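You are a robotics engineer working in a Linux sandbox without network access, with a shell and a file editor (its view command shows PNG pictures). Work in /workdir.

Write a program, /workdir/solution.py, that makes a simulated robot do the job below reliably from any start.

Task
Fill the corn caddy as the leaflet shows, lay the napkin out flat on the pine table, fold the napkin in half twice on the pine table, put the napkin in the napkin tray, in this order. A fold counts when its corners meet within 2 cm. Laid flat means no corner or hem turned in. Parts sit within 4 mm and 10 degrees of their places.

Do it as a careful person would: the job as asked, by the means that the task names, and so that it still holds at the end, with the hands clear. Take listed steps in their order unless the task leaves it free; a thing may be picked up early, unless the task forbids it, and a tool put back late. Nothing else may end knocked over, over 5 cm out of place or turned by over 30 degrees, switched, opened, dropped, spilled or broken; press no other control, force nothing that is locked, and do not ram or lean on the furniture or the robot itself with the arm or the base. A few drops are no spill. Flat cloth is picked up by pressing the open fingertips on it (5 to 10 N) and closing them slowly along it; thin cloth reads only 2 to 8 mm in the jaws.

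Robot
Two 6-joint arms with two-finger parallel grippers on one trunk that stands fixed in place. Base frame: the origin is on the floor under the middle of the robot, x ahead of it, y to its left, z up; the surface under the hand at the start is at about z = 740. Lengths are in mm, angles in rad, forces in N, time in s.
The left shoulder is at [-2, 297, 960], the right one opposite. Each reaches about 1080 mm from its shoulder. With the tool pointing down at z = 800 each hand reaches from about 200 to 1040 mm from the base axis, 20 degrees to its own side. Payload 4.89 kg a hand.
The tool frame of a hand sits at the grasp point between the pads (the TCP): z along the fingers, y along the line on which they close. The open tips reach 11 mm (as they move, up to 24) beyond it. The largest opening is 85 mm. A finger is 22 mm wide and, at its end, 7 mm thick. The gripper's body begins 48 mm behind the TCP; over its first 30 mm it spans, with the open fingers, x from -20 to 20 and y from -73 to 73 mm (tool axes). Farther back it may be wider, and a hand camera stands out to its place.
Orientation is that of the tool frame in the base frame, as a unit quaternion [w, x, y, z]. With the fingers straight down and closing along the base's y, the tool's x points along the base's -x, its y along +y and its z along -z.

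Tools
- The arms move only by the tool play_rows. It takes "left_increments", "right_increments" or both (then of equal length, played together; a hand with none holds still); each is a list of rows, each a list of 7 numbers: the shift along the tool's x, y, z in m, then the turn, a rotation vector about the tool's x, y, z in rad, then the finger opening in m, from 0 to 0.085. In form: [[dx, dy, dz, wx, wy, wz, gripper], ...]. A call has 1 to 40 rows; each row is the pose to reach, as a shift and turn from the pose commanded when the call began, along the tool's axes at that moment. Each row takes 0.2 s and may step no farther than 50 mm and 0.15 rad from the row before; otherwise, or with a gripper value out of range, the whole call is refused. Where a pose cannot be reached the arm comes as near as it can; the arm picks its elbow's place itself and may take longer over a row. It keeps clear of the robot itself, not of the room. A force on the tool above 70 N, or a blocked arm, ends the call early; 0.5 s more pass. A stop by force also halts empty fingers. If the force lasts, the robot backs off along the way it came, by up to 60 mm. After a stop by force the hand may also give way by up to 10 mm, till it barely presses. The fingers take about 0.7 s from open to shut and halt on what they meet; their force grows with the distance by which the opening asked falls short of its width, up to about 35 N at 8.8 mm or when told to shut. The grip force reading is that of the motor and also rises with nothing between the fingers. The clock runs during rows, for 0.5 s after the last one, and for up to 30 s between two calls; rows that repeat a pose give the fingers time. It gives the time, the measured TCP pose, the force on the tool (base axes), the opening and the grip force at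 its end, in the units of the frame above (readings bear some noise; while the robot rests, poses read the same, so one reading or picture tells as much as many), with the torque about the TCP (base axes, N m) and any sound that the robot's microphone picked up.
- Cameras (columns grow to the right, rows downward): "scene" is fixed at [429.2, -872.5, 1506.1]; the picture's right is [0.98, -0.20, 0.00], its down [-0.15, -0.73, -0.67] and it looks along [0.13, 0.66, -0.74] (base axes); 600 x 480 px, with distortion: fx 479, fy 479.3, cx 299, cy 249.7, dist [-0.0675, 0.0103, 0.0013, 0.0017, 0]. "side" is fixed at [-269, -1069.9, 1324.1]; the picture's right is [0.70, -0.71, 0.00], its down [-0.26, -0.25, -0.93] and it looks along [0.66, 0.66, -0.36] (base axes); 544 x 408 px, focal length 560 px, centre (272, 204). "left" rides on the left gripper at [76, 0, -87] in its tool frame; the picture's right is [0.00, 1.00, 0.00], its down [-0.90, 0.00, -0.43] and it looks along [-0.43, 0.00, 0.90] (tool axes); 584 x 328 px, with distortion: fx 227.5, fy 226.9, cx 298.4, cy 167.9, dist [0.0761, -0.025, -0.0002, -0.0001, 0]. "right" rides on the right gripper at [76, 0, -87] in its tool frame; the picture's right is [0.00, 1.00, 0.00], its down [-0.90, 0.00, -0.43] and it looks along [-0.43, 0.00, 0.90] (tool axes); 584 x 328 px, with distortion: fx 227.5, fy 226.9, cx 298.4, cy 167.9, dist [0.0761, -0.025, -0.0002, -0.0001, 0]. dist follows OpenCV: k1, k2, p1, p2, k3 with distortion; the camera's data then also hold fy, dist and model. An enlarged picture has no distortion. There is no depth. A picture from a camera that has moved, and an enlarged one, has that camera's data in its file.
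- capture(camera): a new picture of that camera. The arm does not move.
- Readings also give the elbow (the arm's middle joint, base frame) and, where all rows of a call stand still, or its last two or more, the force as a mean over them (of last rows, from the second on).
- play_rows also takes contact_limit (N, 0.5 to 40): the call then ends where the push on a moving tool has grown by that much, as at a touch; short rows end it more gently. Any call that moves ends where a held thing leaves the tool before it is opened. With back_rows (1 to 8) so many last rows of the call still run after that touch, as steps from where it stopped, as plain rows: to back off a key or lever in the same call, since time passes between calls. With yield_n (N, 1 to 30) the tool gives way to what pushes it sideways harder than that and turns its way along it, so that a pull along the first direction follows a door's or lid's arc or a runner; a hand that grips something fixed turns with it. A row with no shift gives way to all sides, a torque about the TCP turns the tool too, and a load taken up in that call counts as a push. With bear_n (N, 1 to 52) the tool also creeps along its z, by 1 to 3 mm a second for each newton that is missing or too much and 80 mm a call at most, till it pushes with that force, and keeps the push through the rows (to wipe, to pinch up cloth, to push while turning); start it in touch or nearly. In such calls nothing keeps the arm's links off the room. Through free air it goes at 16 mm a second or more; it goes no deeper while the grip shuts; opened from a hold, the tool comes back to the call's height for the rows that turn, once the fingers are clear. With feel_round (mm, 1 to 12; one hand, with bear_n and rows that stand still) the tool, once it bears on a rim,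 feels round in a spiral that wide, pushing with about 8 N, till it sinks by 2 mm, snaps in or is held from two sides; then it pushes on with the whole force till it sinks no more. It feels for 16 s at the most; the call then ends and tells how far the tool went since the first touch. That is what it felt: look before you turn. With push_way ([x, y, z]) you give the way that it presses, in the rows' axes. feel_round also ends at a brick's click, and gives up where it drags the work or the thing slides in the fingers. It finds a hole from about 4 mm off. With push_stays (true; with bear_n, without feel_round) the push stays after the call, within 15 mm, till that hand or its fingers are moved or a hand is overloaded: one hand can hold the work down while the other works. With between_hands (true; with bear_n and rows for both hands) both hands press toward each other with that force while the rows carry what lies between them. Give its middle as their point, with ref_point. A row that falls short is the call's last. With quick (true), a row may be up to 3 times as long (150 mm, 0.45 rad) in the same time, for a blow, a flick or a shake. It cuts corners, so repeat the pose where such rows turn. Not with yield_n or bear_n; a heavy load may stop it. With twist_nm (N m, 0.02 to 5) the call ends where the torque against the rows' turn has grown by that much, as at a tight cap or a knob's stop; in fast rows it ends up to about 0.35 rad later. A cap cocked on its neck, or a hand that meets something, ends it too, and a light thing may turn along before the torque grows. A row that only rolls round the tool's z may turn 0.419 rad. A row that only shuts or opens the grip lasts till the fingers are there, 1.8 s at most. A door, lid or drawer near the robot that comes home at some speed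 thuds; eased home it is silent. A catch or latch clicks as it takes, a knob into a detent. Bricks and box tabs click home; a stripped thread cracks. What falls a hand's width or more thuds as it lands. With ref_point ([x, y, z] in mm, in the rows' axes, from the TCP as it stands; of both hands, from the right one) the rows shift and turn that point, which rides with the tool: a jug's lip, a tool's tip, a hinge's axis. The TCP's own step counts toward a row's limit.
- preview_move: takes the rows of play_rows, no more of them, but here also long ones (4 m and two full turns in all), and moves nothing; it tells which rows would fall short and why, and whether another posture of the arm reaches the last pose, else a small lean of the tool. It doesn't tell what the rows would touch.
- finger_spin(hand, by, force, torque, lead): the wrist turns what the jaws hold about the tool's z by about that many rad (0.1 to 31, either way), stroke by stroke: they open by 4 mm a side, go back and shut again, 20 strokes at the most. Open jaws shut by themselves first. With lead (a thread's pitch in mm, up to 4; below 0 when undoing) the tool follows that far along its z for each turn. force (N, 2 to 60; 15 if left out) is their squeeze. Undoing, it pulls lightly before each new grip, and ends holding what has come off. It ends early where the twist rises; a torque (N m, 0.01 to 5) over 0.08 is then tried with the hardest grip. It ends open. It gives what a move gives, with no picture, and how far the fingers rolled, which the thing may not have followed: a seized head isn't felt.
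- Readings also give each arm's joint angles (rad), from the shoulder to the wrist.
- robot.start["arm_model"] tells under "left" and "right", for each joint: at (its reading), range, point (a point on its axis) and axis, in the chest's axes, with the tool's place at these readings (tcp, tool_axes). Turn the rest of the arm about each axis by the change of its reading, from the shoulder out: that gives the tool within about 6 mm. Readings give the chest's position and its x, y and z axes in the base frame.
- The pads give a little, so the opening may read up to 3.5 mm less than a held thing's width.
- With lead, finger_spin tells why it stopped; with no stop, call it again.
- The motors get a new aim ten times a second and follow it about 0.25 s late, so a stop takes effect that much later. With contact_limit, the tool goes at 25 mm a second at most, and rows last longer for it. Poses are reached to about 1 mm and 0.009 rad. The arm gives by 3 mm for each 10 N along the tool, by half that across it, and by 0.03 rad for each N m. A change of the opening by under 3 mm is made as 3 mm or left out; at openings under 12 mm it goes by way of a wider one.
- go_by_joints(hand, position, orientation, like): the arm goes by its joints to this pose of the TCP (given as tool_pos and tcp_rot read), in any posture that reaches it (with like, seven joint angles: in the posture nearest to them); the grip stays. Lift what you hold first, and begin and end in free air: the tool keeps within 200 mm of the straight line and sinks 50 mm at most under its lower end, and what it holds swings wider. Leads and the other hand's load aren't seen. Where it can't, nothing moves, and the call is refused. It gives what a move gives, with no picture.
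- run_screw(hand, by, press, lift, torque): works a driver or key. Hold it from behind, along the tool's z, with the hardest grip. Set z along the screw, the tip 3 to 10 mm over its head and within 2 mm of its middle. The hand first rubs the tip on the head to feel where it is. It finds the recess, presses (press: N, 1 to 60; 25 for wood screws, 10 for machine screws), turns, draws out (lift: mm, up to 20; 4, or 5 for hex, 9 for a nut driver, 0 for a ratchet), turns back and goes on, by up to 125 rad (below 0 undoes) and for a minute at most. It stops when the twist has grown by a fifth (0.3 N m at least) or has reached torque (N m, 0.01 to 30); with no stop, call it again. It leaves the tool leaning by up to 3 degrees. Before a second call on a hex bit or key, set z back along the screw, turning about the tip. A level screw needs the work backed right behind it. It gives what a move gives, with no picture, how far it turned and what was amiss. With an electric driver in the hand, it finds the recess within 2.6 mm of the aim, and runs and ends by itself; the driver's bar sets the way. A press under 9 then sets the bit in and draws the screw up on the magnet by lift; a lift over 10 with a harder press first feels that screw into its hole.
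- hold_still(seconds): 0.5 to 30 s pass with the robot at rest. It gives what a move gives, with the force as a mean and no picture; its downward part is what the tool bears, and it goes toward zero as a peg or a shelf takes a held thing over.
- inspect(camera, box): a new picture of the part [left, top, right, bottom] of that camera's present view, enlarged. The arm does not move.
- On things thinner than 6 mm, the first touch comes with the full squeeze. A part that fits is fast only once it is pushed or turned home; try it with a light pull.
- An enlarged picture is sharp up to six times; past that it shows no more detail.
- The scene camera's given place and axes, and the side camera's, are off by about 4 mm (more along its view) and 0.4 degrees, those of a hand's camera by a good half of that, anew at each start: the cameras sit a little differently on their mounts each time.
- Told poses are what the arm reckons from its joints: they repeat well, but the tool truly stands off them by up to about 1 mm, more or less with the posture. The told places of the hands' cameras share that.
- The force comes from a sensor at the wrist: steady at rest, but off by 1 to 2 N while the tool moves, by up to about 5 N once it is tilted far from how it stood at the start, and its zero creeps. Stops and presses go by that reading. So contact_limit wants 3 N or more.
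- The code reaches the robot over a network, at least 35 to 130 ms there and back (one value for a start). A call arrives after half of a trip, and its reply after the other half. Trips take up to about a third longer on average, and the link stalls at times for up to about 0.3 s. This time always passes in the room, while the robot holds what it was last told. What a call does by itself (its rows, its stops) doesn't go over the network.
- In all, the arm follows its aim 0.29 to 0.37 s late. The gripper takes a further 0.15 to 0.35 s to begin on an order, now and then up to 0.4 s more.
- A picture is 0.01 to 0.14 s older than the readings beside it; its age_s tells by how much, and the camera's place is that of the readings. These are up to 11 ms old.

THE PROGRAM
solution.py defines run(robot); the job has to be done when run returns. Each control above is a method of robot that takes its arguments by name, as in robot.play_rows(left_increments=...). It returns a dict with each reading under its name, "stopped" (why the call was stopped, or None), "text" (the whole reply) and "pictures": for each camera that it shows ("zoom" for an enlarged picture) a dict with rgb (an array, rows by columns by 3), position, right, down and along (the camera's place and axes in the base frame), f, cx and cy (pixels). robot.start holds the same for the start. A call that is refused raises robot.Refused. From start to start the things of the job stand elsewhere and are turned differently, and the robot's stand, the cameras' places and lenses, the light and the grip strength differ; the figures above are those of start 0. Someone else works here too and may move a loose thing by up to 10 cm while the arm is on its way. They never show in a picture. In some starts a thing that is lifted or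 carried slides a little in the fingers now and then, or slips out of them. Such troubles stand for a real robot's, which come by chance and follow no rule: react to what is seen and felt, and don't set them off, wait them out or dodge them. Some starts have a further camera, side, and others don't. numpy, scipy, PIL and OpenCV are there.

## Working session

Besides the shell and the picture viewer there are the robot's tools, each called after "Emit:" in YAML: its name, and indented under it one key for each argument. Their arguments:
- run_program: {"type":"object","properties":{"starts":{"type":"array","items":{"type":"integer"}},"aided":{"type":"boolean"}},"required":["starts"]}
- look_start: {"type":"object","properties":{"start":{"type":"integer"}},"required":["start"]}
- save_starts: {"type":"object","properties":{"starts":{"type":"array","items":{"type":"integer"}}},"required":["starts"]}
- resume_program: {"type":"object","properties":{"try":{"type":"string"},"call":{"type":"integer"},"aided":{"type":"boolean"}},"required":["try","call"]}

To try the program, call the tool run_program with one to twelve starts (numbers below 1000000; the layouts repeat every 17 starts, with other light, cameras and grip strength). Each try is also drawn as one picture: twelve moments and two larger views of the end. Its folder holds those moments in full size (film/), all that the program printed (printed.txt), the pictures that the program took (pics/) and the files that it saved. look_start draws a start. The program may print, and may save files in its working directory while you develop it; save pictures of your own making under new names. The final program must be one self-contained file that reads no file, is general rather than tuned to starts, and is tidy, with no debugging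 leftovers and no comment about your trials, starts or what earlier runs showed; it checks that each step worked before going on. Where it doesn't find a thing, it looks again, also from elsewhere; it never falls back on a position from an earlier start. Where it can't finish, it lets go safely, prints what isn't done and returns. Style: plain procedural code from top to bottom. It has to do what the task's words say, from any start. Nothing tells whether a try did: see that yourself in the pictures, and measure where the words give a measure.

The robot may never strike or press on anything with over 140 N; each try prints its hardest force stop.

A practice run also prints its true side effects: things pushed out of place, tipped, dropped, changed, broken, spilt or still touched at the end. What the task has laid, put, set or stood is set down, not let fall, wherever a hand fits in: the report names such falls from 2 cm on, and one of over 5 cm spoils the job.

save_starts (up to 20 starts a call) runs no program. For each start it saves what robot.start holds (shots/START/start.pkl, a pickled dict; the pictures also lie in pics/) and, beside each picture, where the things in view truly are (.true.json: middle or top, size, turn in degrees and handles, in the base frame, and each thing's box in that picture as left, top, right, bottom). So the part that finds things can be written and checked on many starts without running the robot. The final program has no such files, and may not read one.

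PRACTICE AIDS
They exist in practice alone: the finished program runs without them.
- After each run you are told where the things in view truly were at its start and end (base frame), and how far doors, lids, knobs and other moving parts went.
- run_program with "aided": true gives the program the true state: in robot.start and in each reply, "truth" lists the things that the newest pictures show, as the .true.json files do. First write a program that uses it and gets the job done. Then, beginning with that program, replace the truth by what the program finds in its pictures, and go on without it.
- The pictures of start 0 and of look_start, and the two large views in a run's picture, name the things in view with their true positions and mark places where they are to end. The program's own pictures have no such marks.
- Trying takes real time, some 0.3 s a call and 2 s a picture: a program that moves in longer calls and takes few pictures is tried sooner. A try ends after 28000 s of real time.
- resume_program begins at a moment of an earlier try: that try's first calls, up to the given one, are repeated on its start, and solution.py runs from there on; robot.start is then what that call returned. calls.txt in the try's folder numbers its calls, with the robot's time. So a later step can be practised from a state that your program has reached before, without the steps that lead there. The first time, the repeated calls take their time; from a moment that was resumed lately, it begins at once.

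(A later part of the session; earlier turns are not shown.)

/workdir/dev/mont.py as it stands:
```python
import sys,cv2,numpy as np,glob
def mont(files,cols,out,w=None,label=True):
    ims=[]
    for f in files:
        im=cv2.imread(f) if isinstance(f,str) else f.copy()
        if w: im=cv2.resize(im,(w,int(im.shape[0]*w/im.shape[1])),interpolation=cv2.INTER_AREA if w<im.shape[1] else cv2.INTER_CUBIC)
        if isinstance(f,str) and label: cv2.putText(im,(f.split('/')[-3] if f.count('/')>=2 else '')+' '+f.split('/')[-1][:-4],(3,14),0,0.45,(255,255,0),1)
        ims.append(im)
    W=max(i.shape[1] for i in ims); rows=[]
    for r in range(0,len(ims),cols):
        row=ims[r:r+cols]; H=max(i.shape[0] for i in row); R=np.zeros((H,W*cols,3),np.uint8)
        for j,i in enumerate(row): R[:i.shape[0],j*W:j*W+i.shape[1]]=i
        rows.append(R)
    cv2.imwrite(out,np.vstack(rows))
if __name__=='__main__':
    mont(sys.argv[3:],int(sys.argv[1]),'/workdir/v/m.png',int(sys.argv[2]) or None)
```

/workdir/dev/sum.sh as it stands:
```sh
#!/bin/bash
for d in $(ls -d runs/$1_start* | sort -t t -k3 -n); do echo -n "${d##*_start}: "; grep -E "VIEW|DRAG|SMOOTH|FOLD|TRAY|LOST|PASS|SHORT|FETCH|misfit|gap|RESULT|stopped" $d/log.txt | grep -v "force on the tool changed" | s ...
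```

View /workdir/v/m.png

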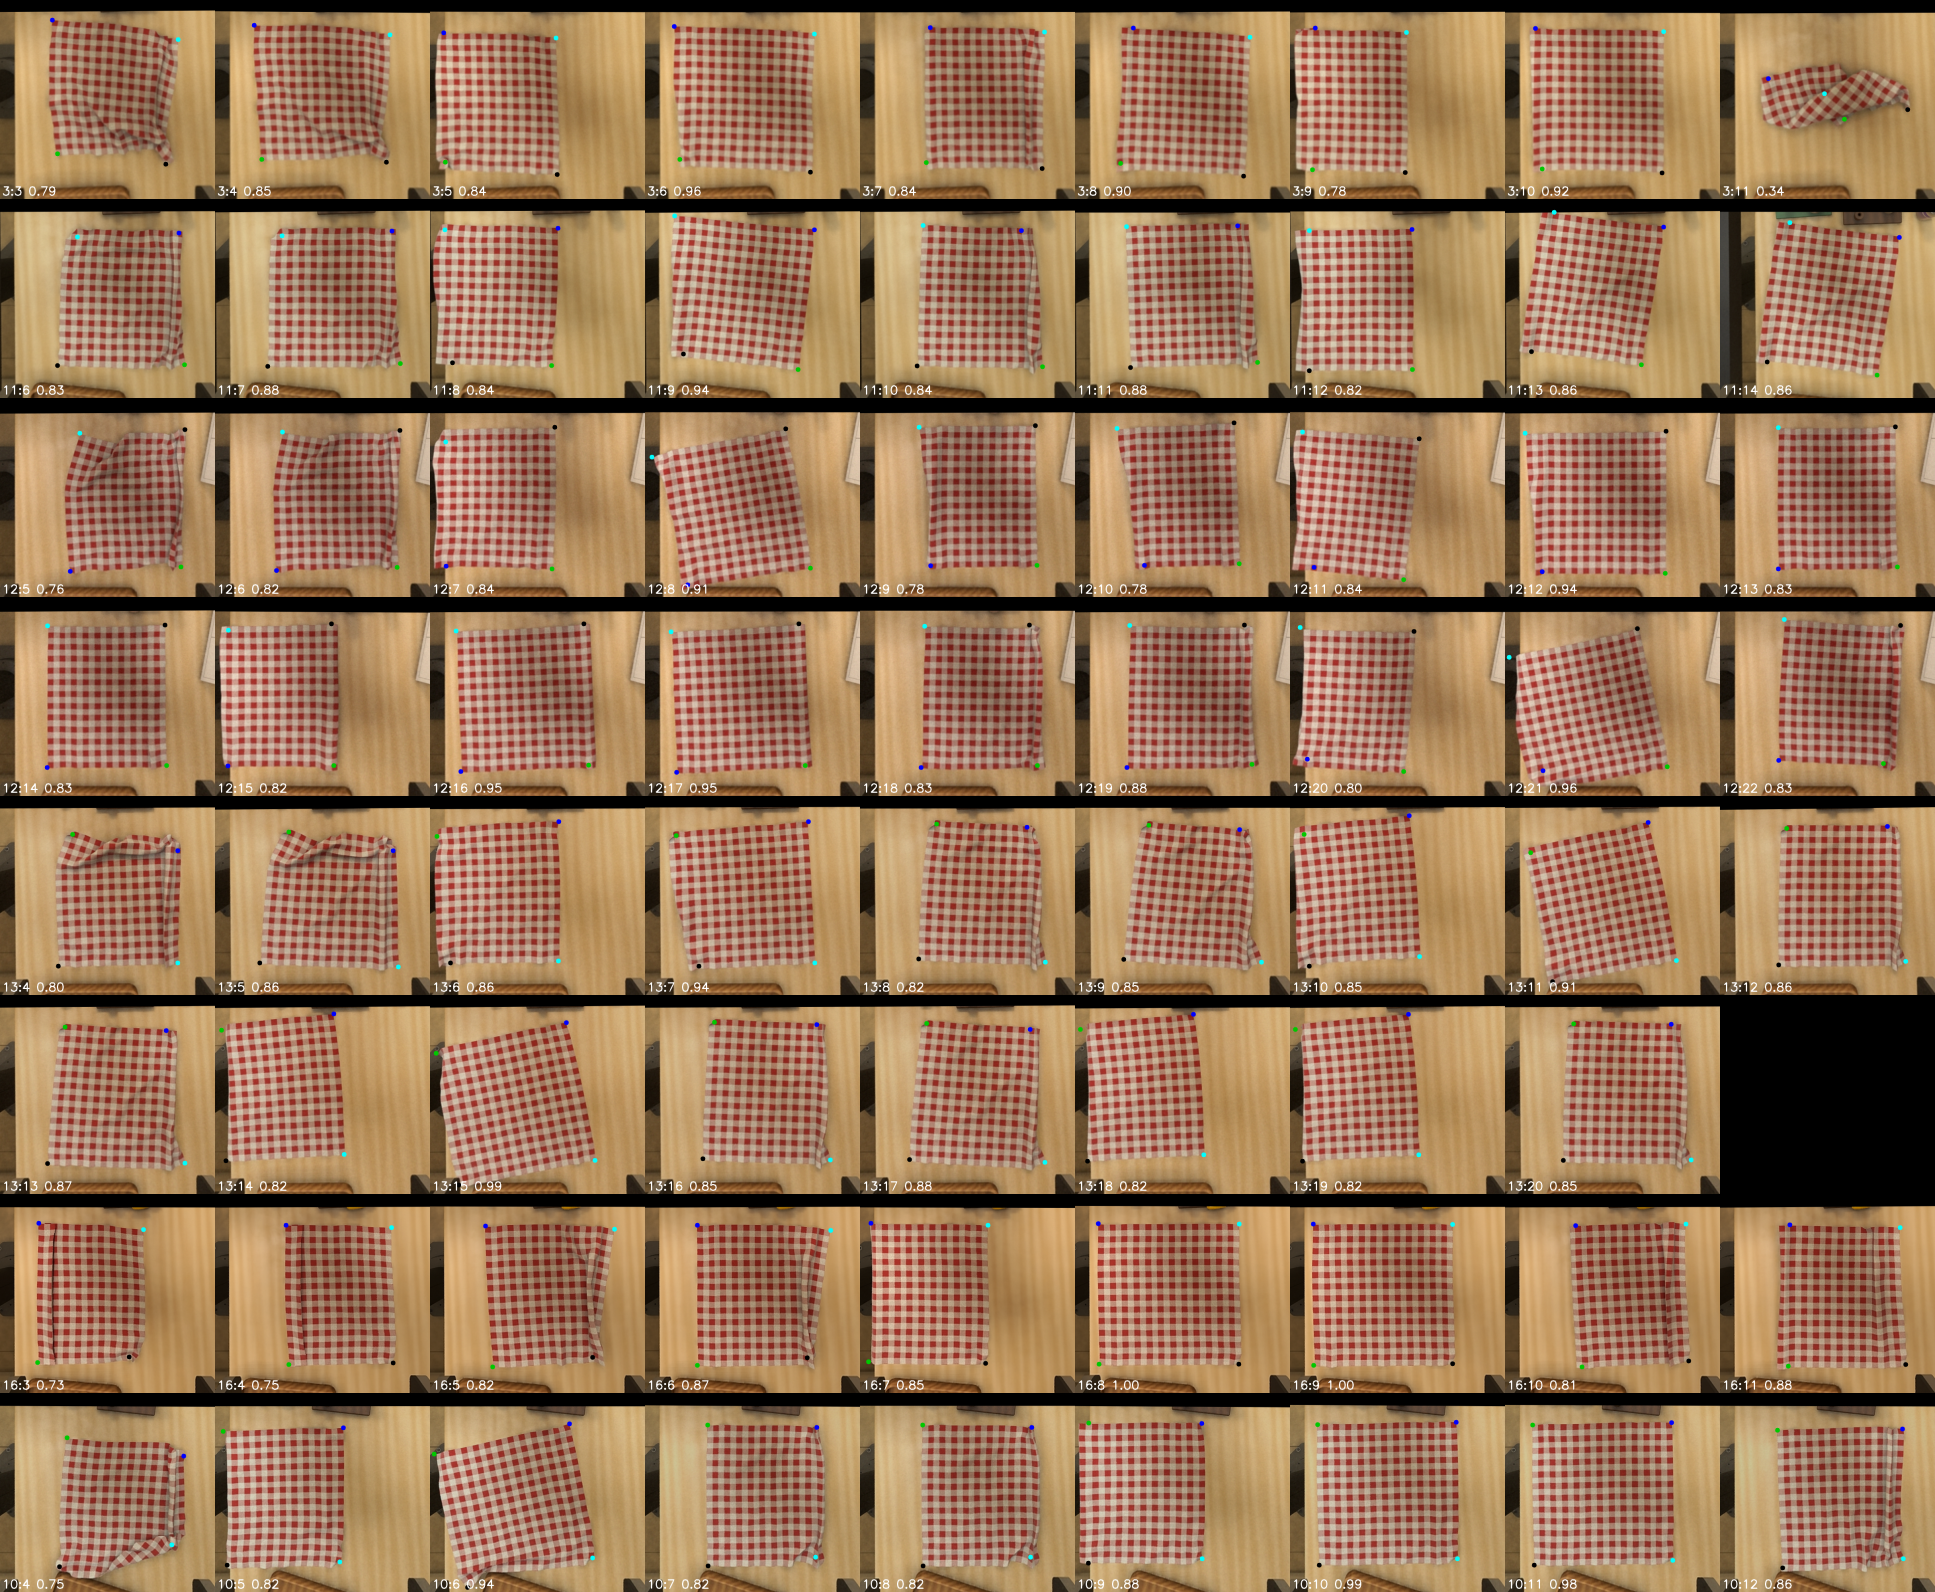

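```bash
cd /workdir; for s in 0 3 6 7 8 11 14 16; do echo "s$s"; grep -B3 "LOST" runs/037_start$s/log.txt | grep -v "^--" | grep -E "pinch|retry|left the tool|LOST|limit" | sed -E 's/stopped play_rows stopped in//; s/the held thing.*/slip/' | cut -c1-110 | tr '\n' '|' | sed 's/LOST[^|]*|/&\n/g'; done; echo; grep -h "pinch 40" runs/037_*/log.txt | grep -o '\[[0-9.]*, [0-9.]*\]$' | tr '\n' ' '; grep -h blocked runs/037_start{2,10}/log.txt | cut -c1-300; head -3 runs/037_start11/log.txt | cut -c1-250
```

```text
s0
330.3 pinch 40 9 [[584,96,766],[558,-213,766]] [7.1, 2.4]|332.1  row 5 (left hand): slip|332.1 LOST [[523,99,958],[501,-204,958]] [0.0, 2.0]|
s3
200.1 pinch 40 9 [[661,93,765],[665,-231,766]] [4.9, 4.9]|201.8  row 5 (right hand): slip|201.8 LOST [[606,89,943],[610,-229,942]] [2.0, 0.0]|
s6
197.7 pinch 40 9 [[718,114,765],[717,-200,765]] [3.2, 4.8]|199.3  row 5 (right hand): slip|199.3 LOST [[662,111,943],[659,-196,942]] [2.4, 0.0]|
s7
391.5 pinch 40 9 [[740,87,766],[724,-218,764]] [4.8, 0.0]|398.0 retry [[740,87,766],[719,-213,765]] [4.8, 10.4]|399.6  row 4 (left hand): slip|399.6 LOST [[688,87,929],[669,-207,927]] [0.0, 10.4]|
s8
205.2 pinch 40 9 [[710,20,765],[387,17,765]] [4.4, 2.0]|206.7  row 4 (left hand): slip|206.7 LOST [[702,0,886],[394,-40,886]] [0.0, 2.0]|
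s11
84.2 pinch 40 9 [[346,53,765],[410,-111,766]] [1.9, 4.0]|85.7  row 5 (right hand): slip|85.7 LOST [[410,72,959],[461,-88,958]] [1.9, 0.0]|
382.2 pinch 40 9 [[355,150,765],[337,-172,765]] [1.2, 0.0]|387.7  row 10 (right hand): the force on the tool passed its limit at 70 N (the readin|389.2 retry [[354,150,765],[342,-169,766]] [1.2, 1.9]|392.5 LOST [[624,155,1095],[621,-157,1097]] [0.0, 1.9]|
s14
71.5 pinch 40 9 [[595,118,767],[380,29,765]] [3.6, 2.0]|73.0  row 5 (left hand): slip|73.0 LOST [[604,82,943],[416,-38,943]] [0.0, 2.0]|
91.4 pinch 44 9 [[387,142,766],[488,10,768]] [9.2, 2.0]|102.5 LOST [[360,135,771],[359,-91,772]] [0.0, 2.0]|
116.1  row 6 (right hand): slip|127.0 LOST [[452,420,1050],[368,-93,1116]] [85.1, 3.2]|
303.0 pinch 40 9 [[580,183,765],[565,-138,765]] [4.3, 5.2]|304.6  row 5 (right hand): slip|304.6 LOST [[523,183,944],[510,-133,943]] [1.6, 0.0]|
s16
242.5 pinch 40 9 [[610,77,766],[583,-241,765]] [6.4, 7.2]|244.1  row 4 (right hand): slip|244.1 LOST [[562,79,914],[538,-234,915]] [1.6, 0.0]|
291.9 pinch 40 9 [[666,-13,766],[384,-31,766]] [5.2, 2.0]|293.5  row 5 (left hand): slip|293.5 LOST [[657,-41,957],[401,-124,958]] [0.0, 2.0]|
379.5 pinch 40 9 [[669,-4,765],[417,-27,765]] [1.6, 4.8]|380.9  row 4 (right hand): slip|380.9 LOST [[664,-33,928],[433,-101,929]] [1.6, 0.0]|

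[1.5, 4.1] [1.5, 2.0] [1.5, 2.0] [2.0, 5.6] [7.1, 2.4] [3.1, 1.9] [1.9, 1.9] [4.0, 1.9] [2.5, 2.5] [1.9, 1.6] [0.0, 1.9] [1.9, 4.0] [2.5, 1.9] [1.9, 0.0] [0.9, 1.6] [2.5, 1.9] [0.0, 0.0] [1.9, 1.6] [1.2, 0.0] [2.2, 2.2] [2.2, 7.9] [2.5, 1.4] [3.6, 2.5] [2.2, 2.2] [2.2, 4.0] [4.0, 2.2] [3.2, 2.9] [2.9, 2.2] [3.2, 2.2] [2.2, 2.2] [2.1, 2.1] [2.1, 1.8] [4.9, 2.1] [2.1, 0.0] [2.1, 0.0] [2.1, 3.8] [2.1, 0.0] [2.1, 2.1] [2.1, 0.3] [2.1, 2.4] [3.6, 2.0] [10.8, 4.3] [4.3, 2.0] [2.0, 2.3] [4.3, 5.2] [3.6, 2.0] [2.0, 2.3] [4.0, 2.0] [4.4, 5.2] [2.0, 2.0] [6.4, 4.0] [3.6, 2.0] [6.4, 7.2] [5.2, 2.0] [8.0, 4.8] [1.6, 4.8] [4.8, 2.0] [0.0, 2.0] [2.0, 1.5] [1.6, 2.0] [4.3, 2.0] [2.0, 2.0] [4.9, 4.9] [2.0, 6.5] [2.3, 2.3] [4.0, 2.9] [7.2, 3.6] [4.0, 4.9] [6.8, 4.9] [2.4, 2.8] [2.4, 4.1] [2.4, 2.0] [3.2, 4.8] [4.8, 4.3] [2.8, 3.6] [2.0, 2.8] [2.8, 2.0] [1.6, 6.0] [4.8, 2.0] [2.0, 2.0] [2.0, 3.2] [2.0, 4.4] [2.0, 1.6] [3.6, 2.0] [2.0, 2.0] [4.8, 0.0] [6.5, 2.0] [3.7, 4.1] [3.7, 3.1] [4.4, 2.0] [1.7, 1.7] [4.1, 3.1] [3.7, 1.7] [1.7, 2.0] [2.4, 2.0] [4.1, 2.0] [1.7, 4.8] 2.8 stopped play_rows stopped in row 6 (left hand): the arm was blocked (forearm on something outside); the comm
2.8 stopped play_rows stopped in row 6 (left hand): the arm was blocked; the commanded pose is now the measured 
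7.8 stopped play_rows stopped in row 3 (right hand): the force on the tool passed its limit at 78 N (the reading
12.1 calib [1.4 0.4 7.3] [ 0.12 -0.43 -0.49] [0.1  1.01 0.16 0.36 0.13 0.44 0.12 0.51]
29.0 calib [ 0.6  1.1 -1.4] [ 0.04 -0.05  0.28] [0.87 0.35 0.82 0.12 0.86 0.05 0.84 0.17]
```

```bash
cd /workdir; python3 dev/mont.py 2 700 runs/037_start10/film/0[01]*.png runs/037_start11/film/0[01]*.png 2>/dev/null || ls runs/037_start10/film
```

```text
(no output)
```

```bash
cd /workdir; ls; wc -l src/*.py dev/*.py
```

```text
build.sh
dev
pics
runs
shots
solution.py
src
start0
v
   209 src/10_base.py
   225 src/20_shapes.py
   231 src/30_finding.py
   172 src/35_survey.py
   342 src/40_caddy.py
   158 src/50_cloth.py
   515 src/60_napkin.py
    82 dev/base0.py
    38 dev/c1.py
     9 dev/c2.py
    14 dev/c3.py
    18 dev/caddytools.py
    37 dev/cam.py
   148 dev/cloth.py
    68 dev/devtools.py
    26 dev/dv.py
    16 dev/e1.py
    36 dev/e10.py
    30 dev/e11.py
   128 dev/e12.py
    37 dev/e13.py
    22 dev/e14.py
     3 dev/e15.py
    18 dev/e16.py
    15 dev/e2.py
    64 dev/e3.py
    14 dev/e4.py
   102 dev/e5.py
   179 dev/e6.py
   184 dev/e7.py
    43 dev/e8.py
    54 dev/e9.py
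    27 dev/fake.py
    40 dev/fitdev.py
    18 dev/flatview.py
    29 dev/kin.py
    18 dev/kv.py
    16 dev/maps.py
    14 dev/mm.py
    16 dev/mont.py
     8 dev/n1.py
    17 dev/names.py
   158 dev/nap0.py
   279 dev/nap_v1.py
   329 dev/nap_v2.py
     7 dev/off.py
    18 dev/prim.py
    19 dev/t.py
     7 dev/t2.py
    13 dev/t3.py
    10 dev/t4.py
    14 dev/t5.py
    10 dev/t6.py
    16 dev/t7.py
    14 dev/t8.py
    12 dev/t9.py
  4346 total
```

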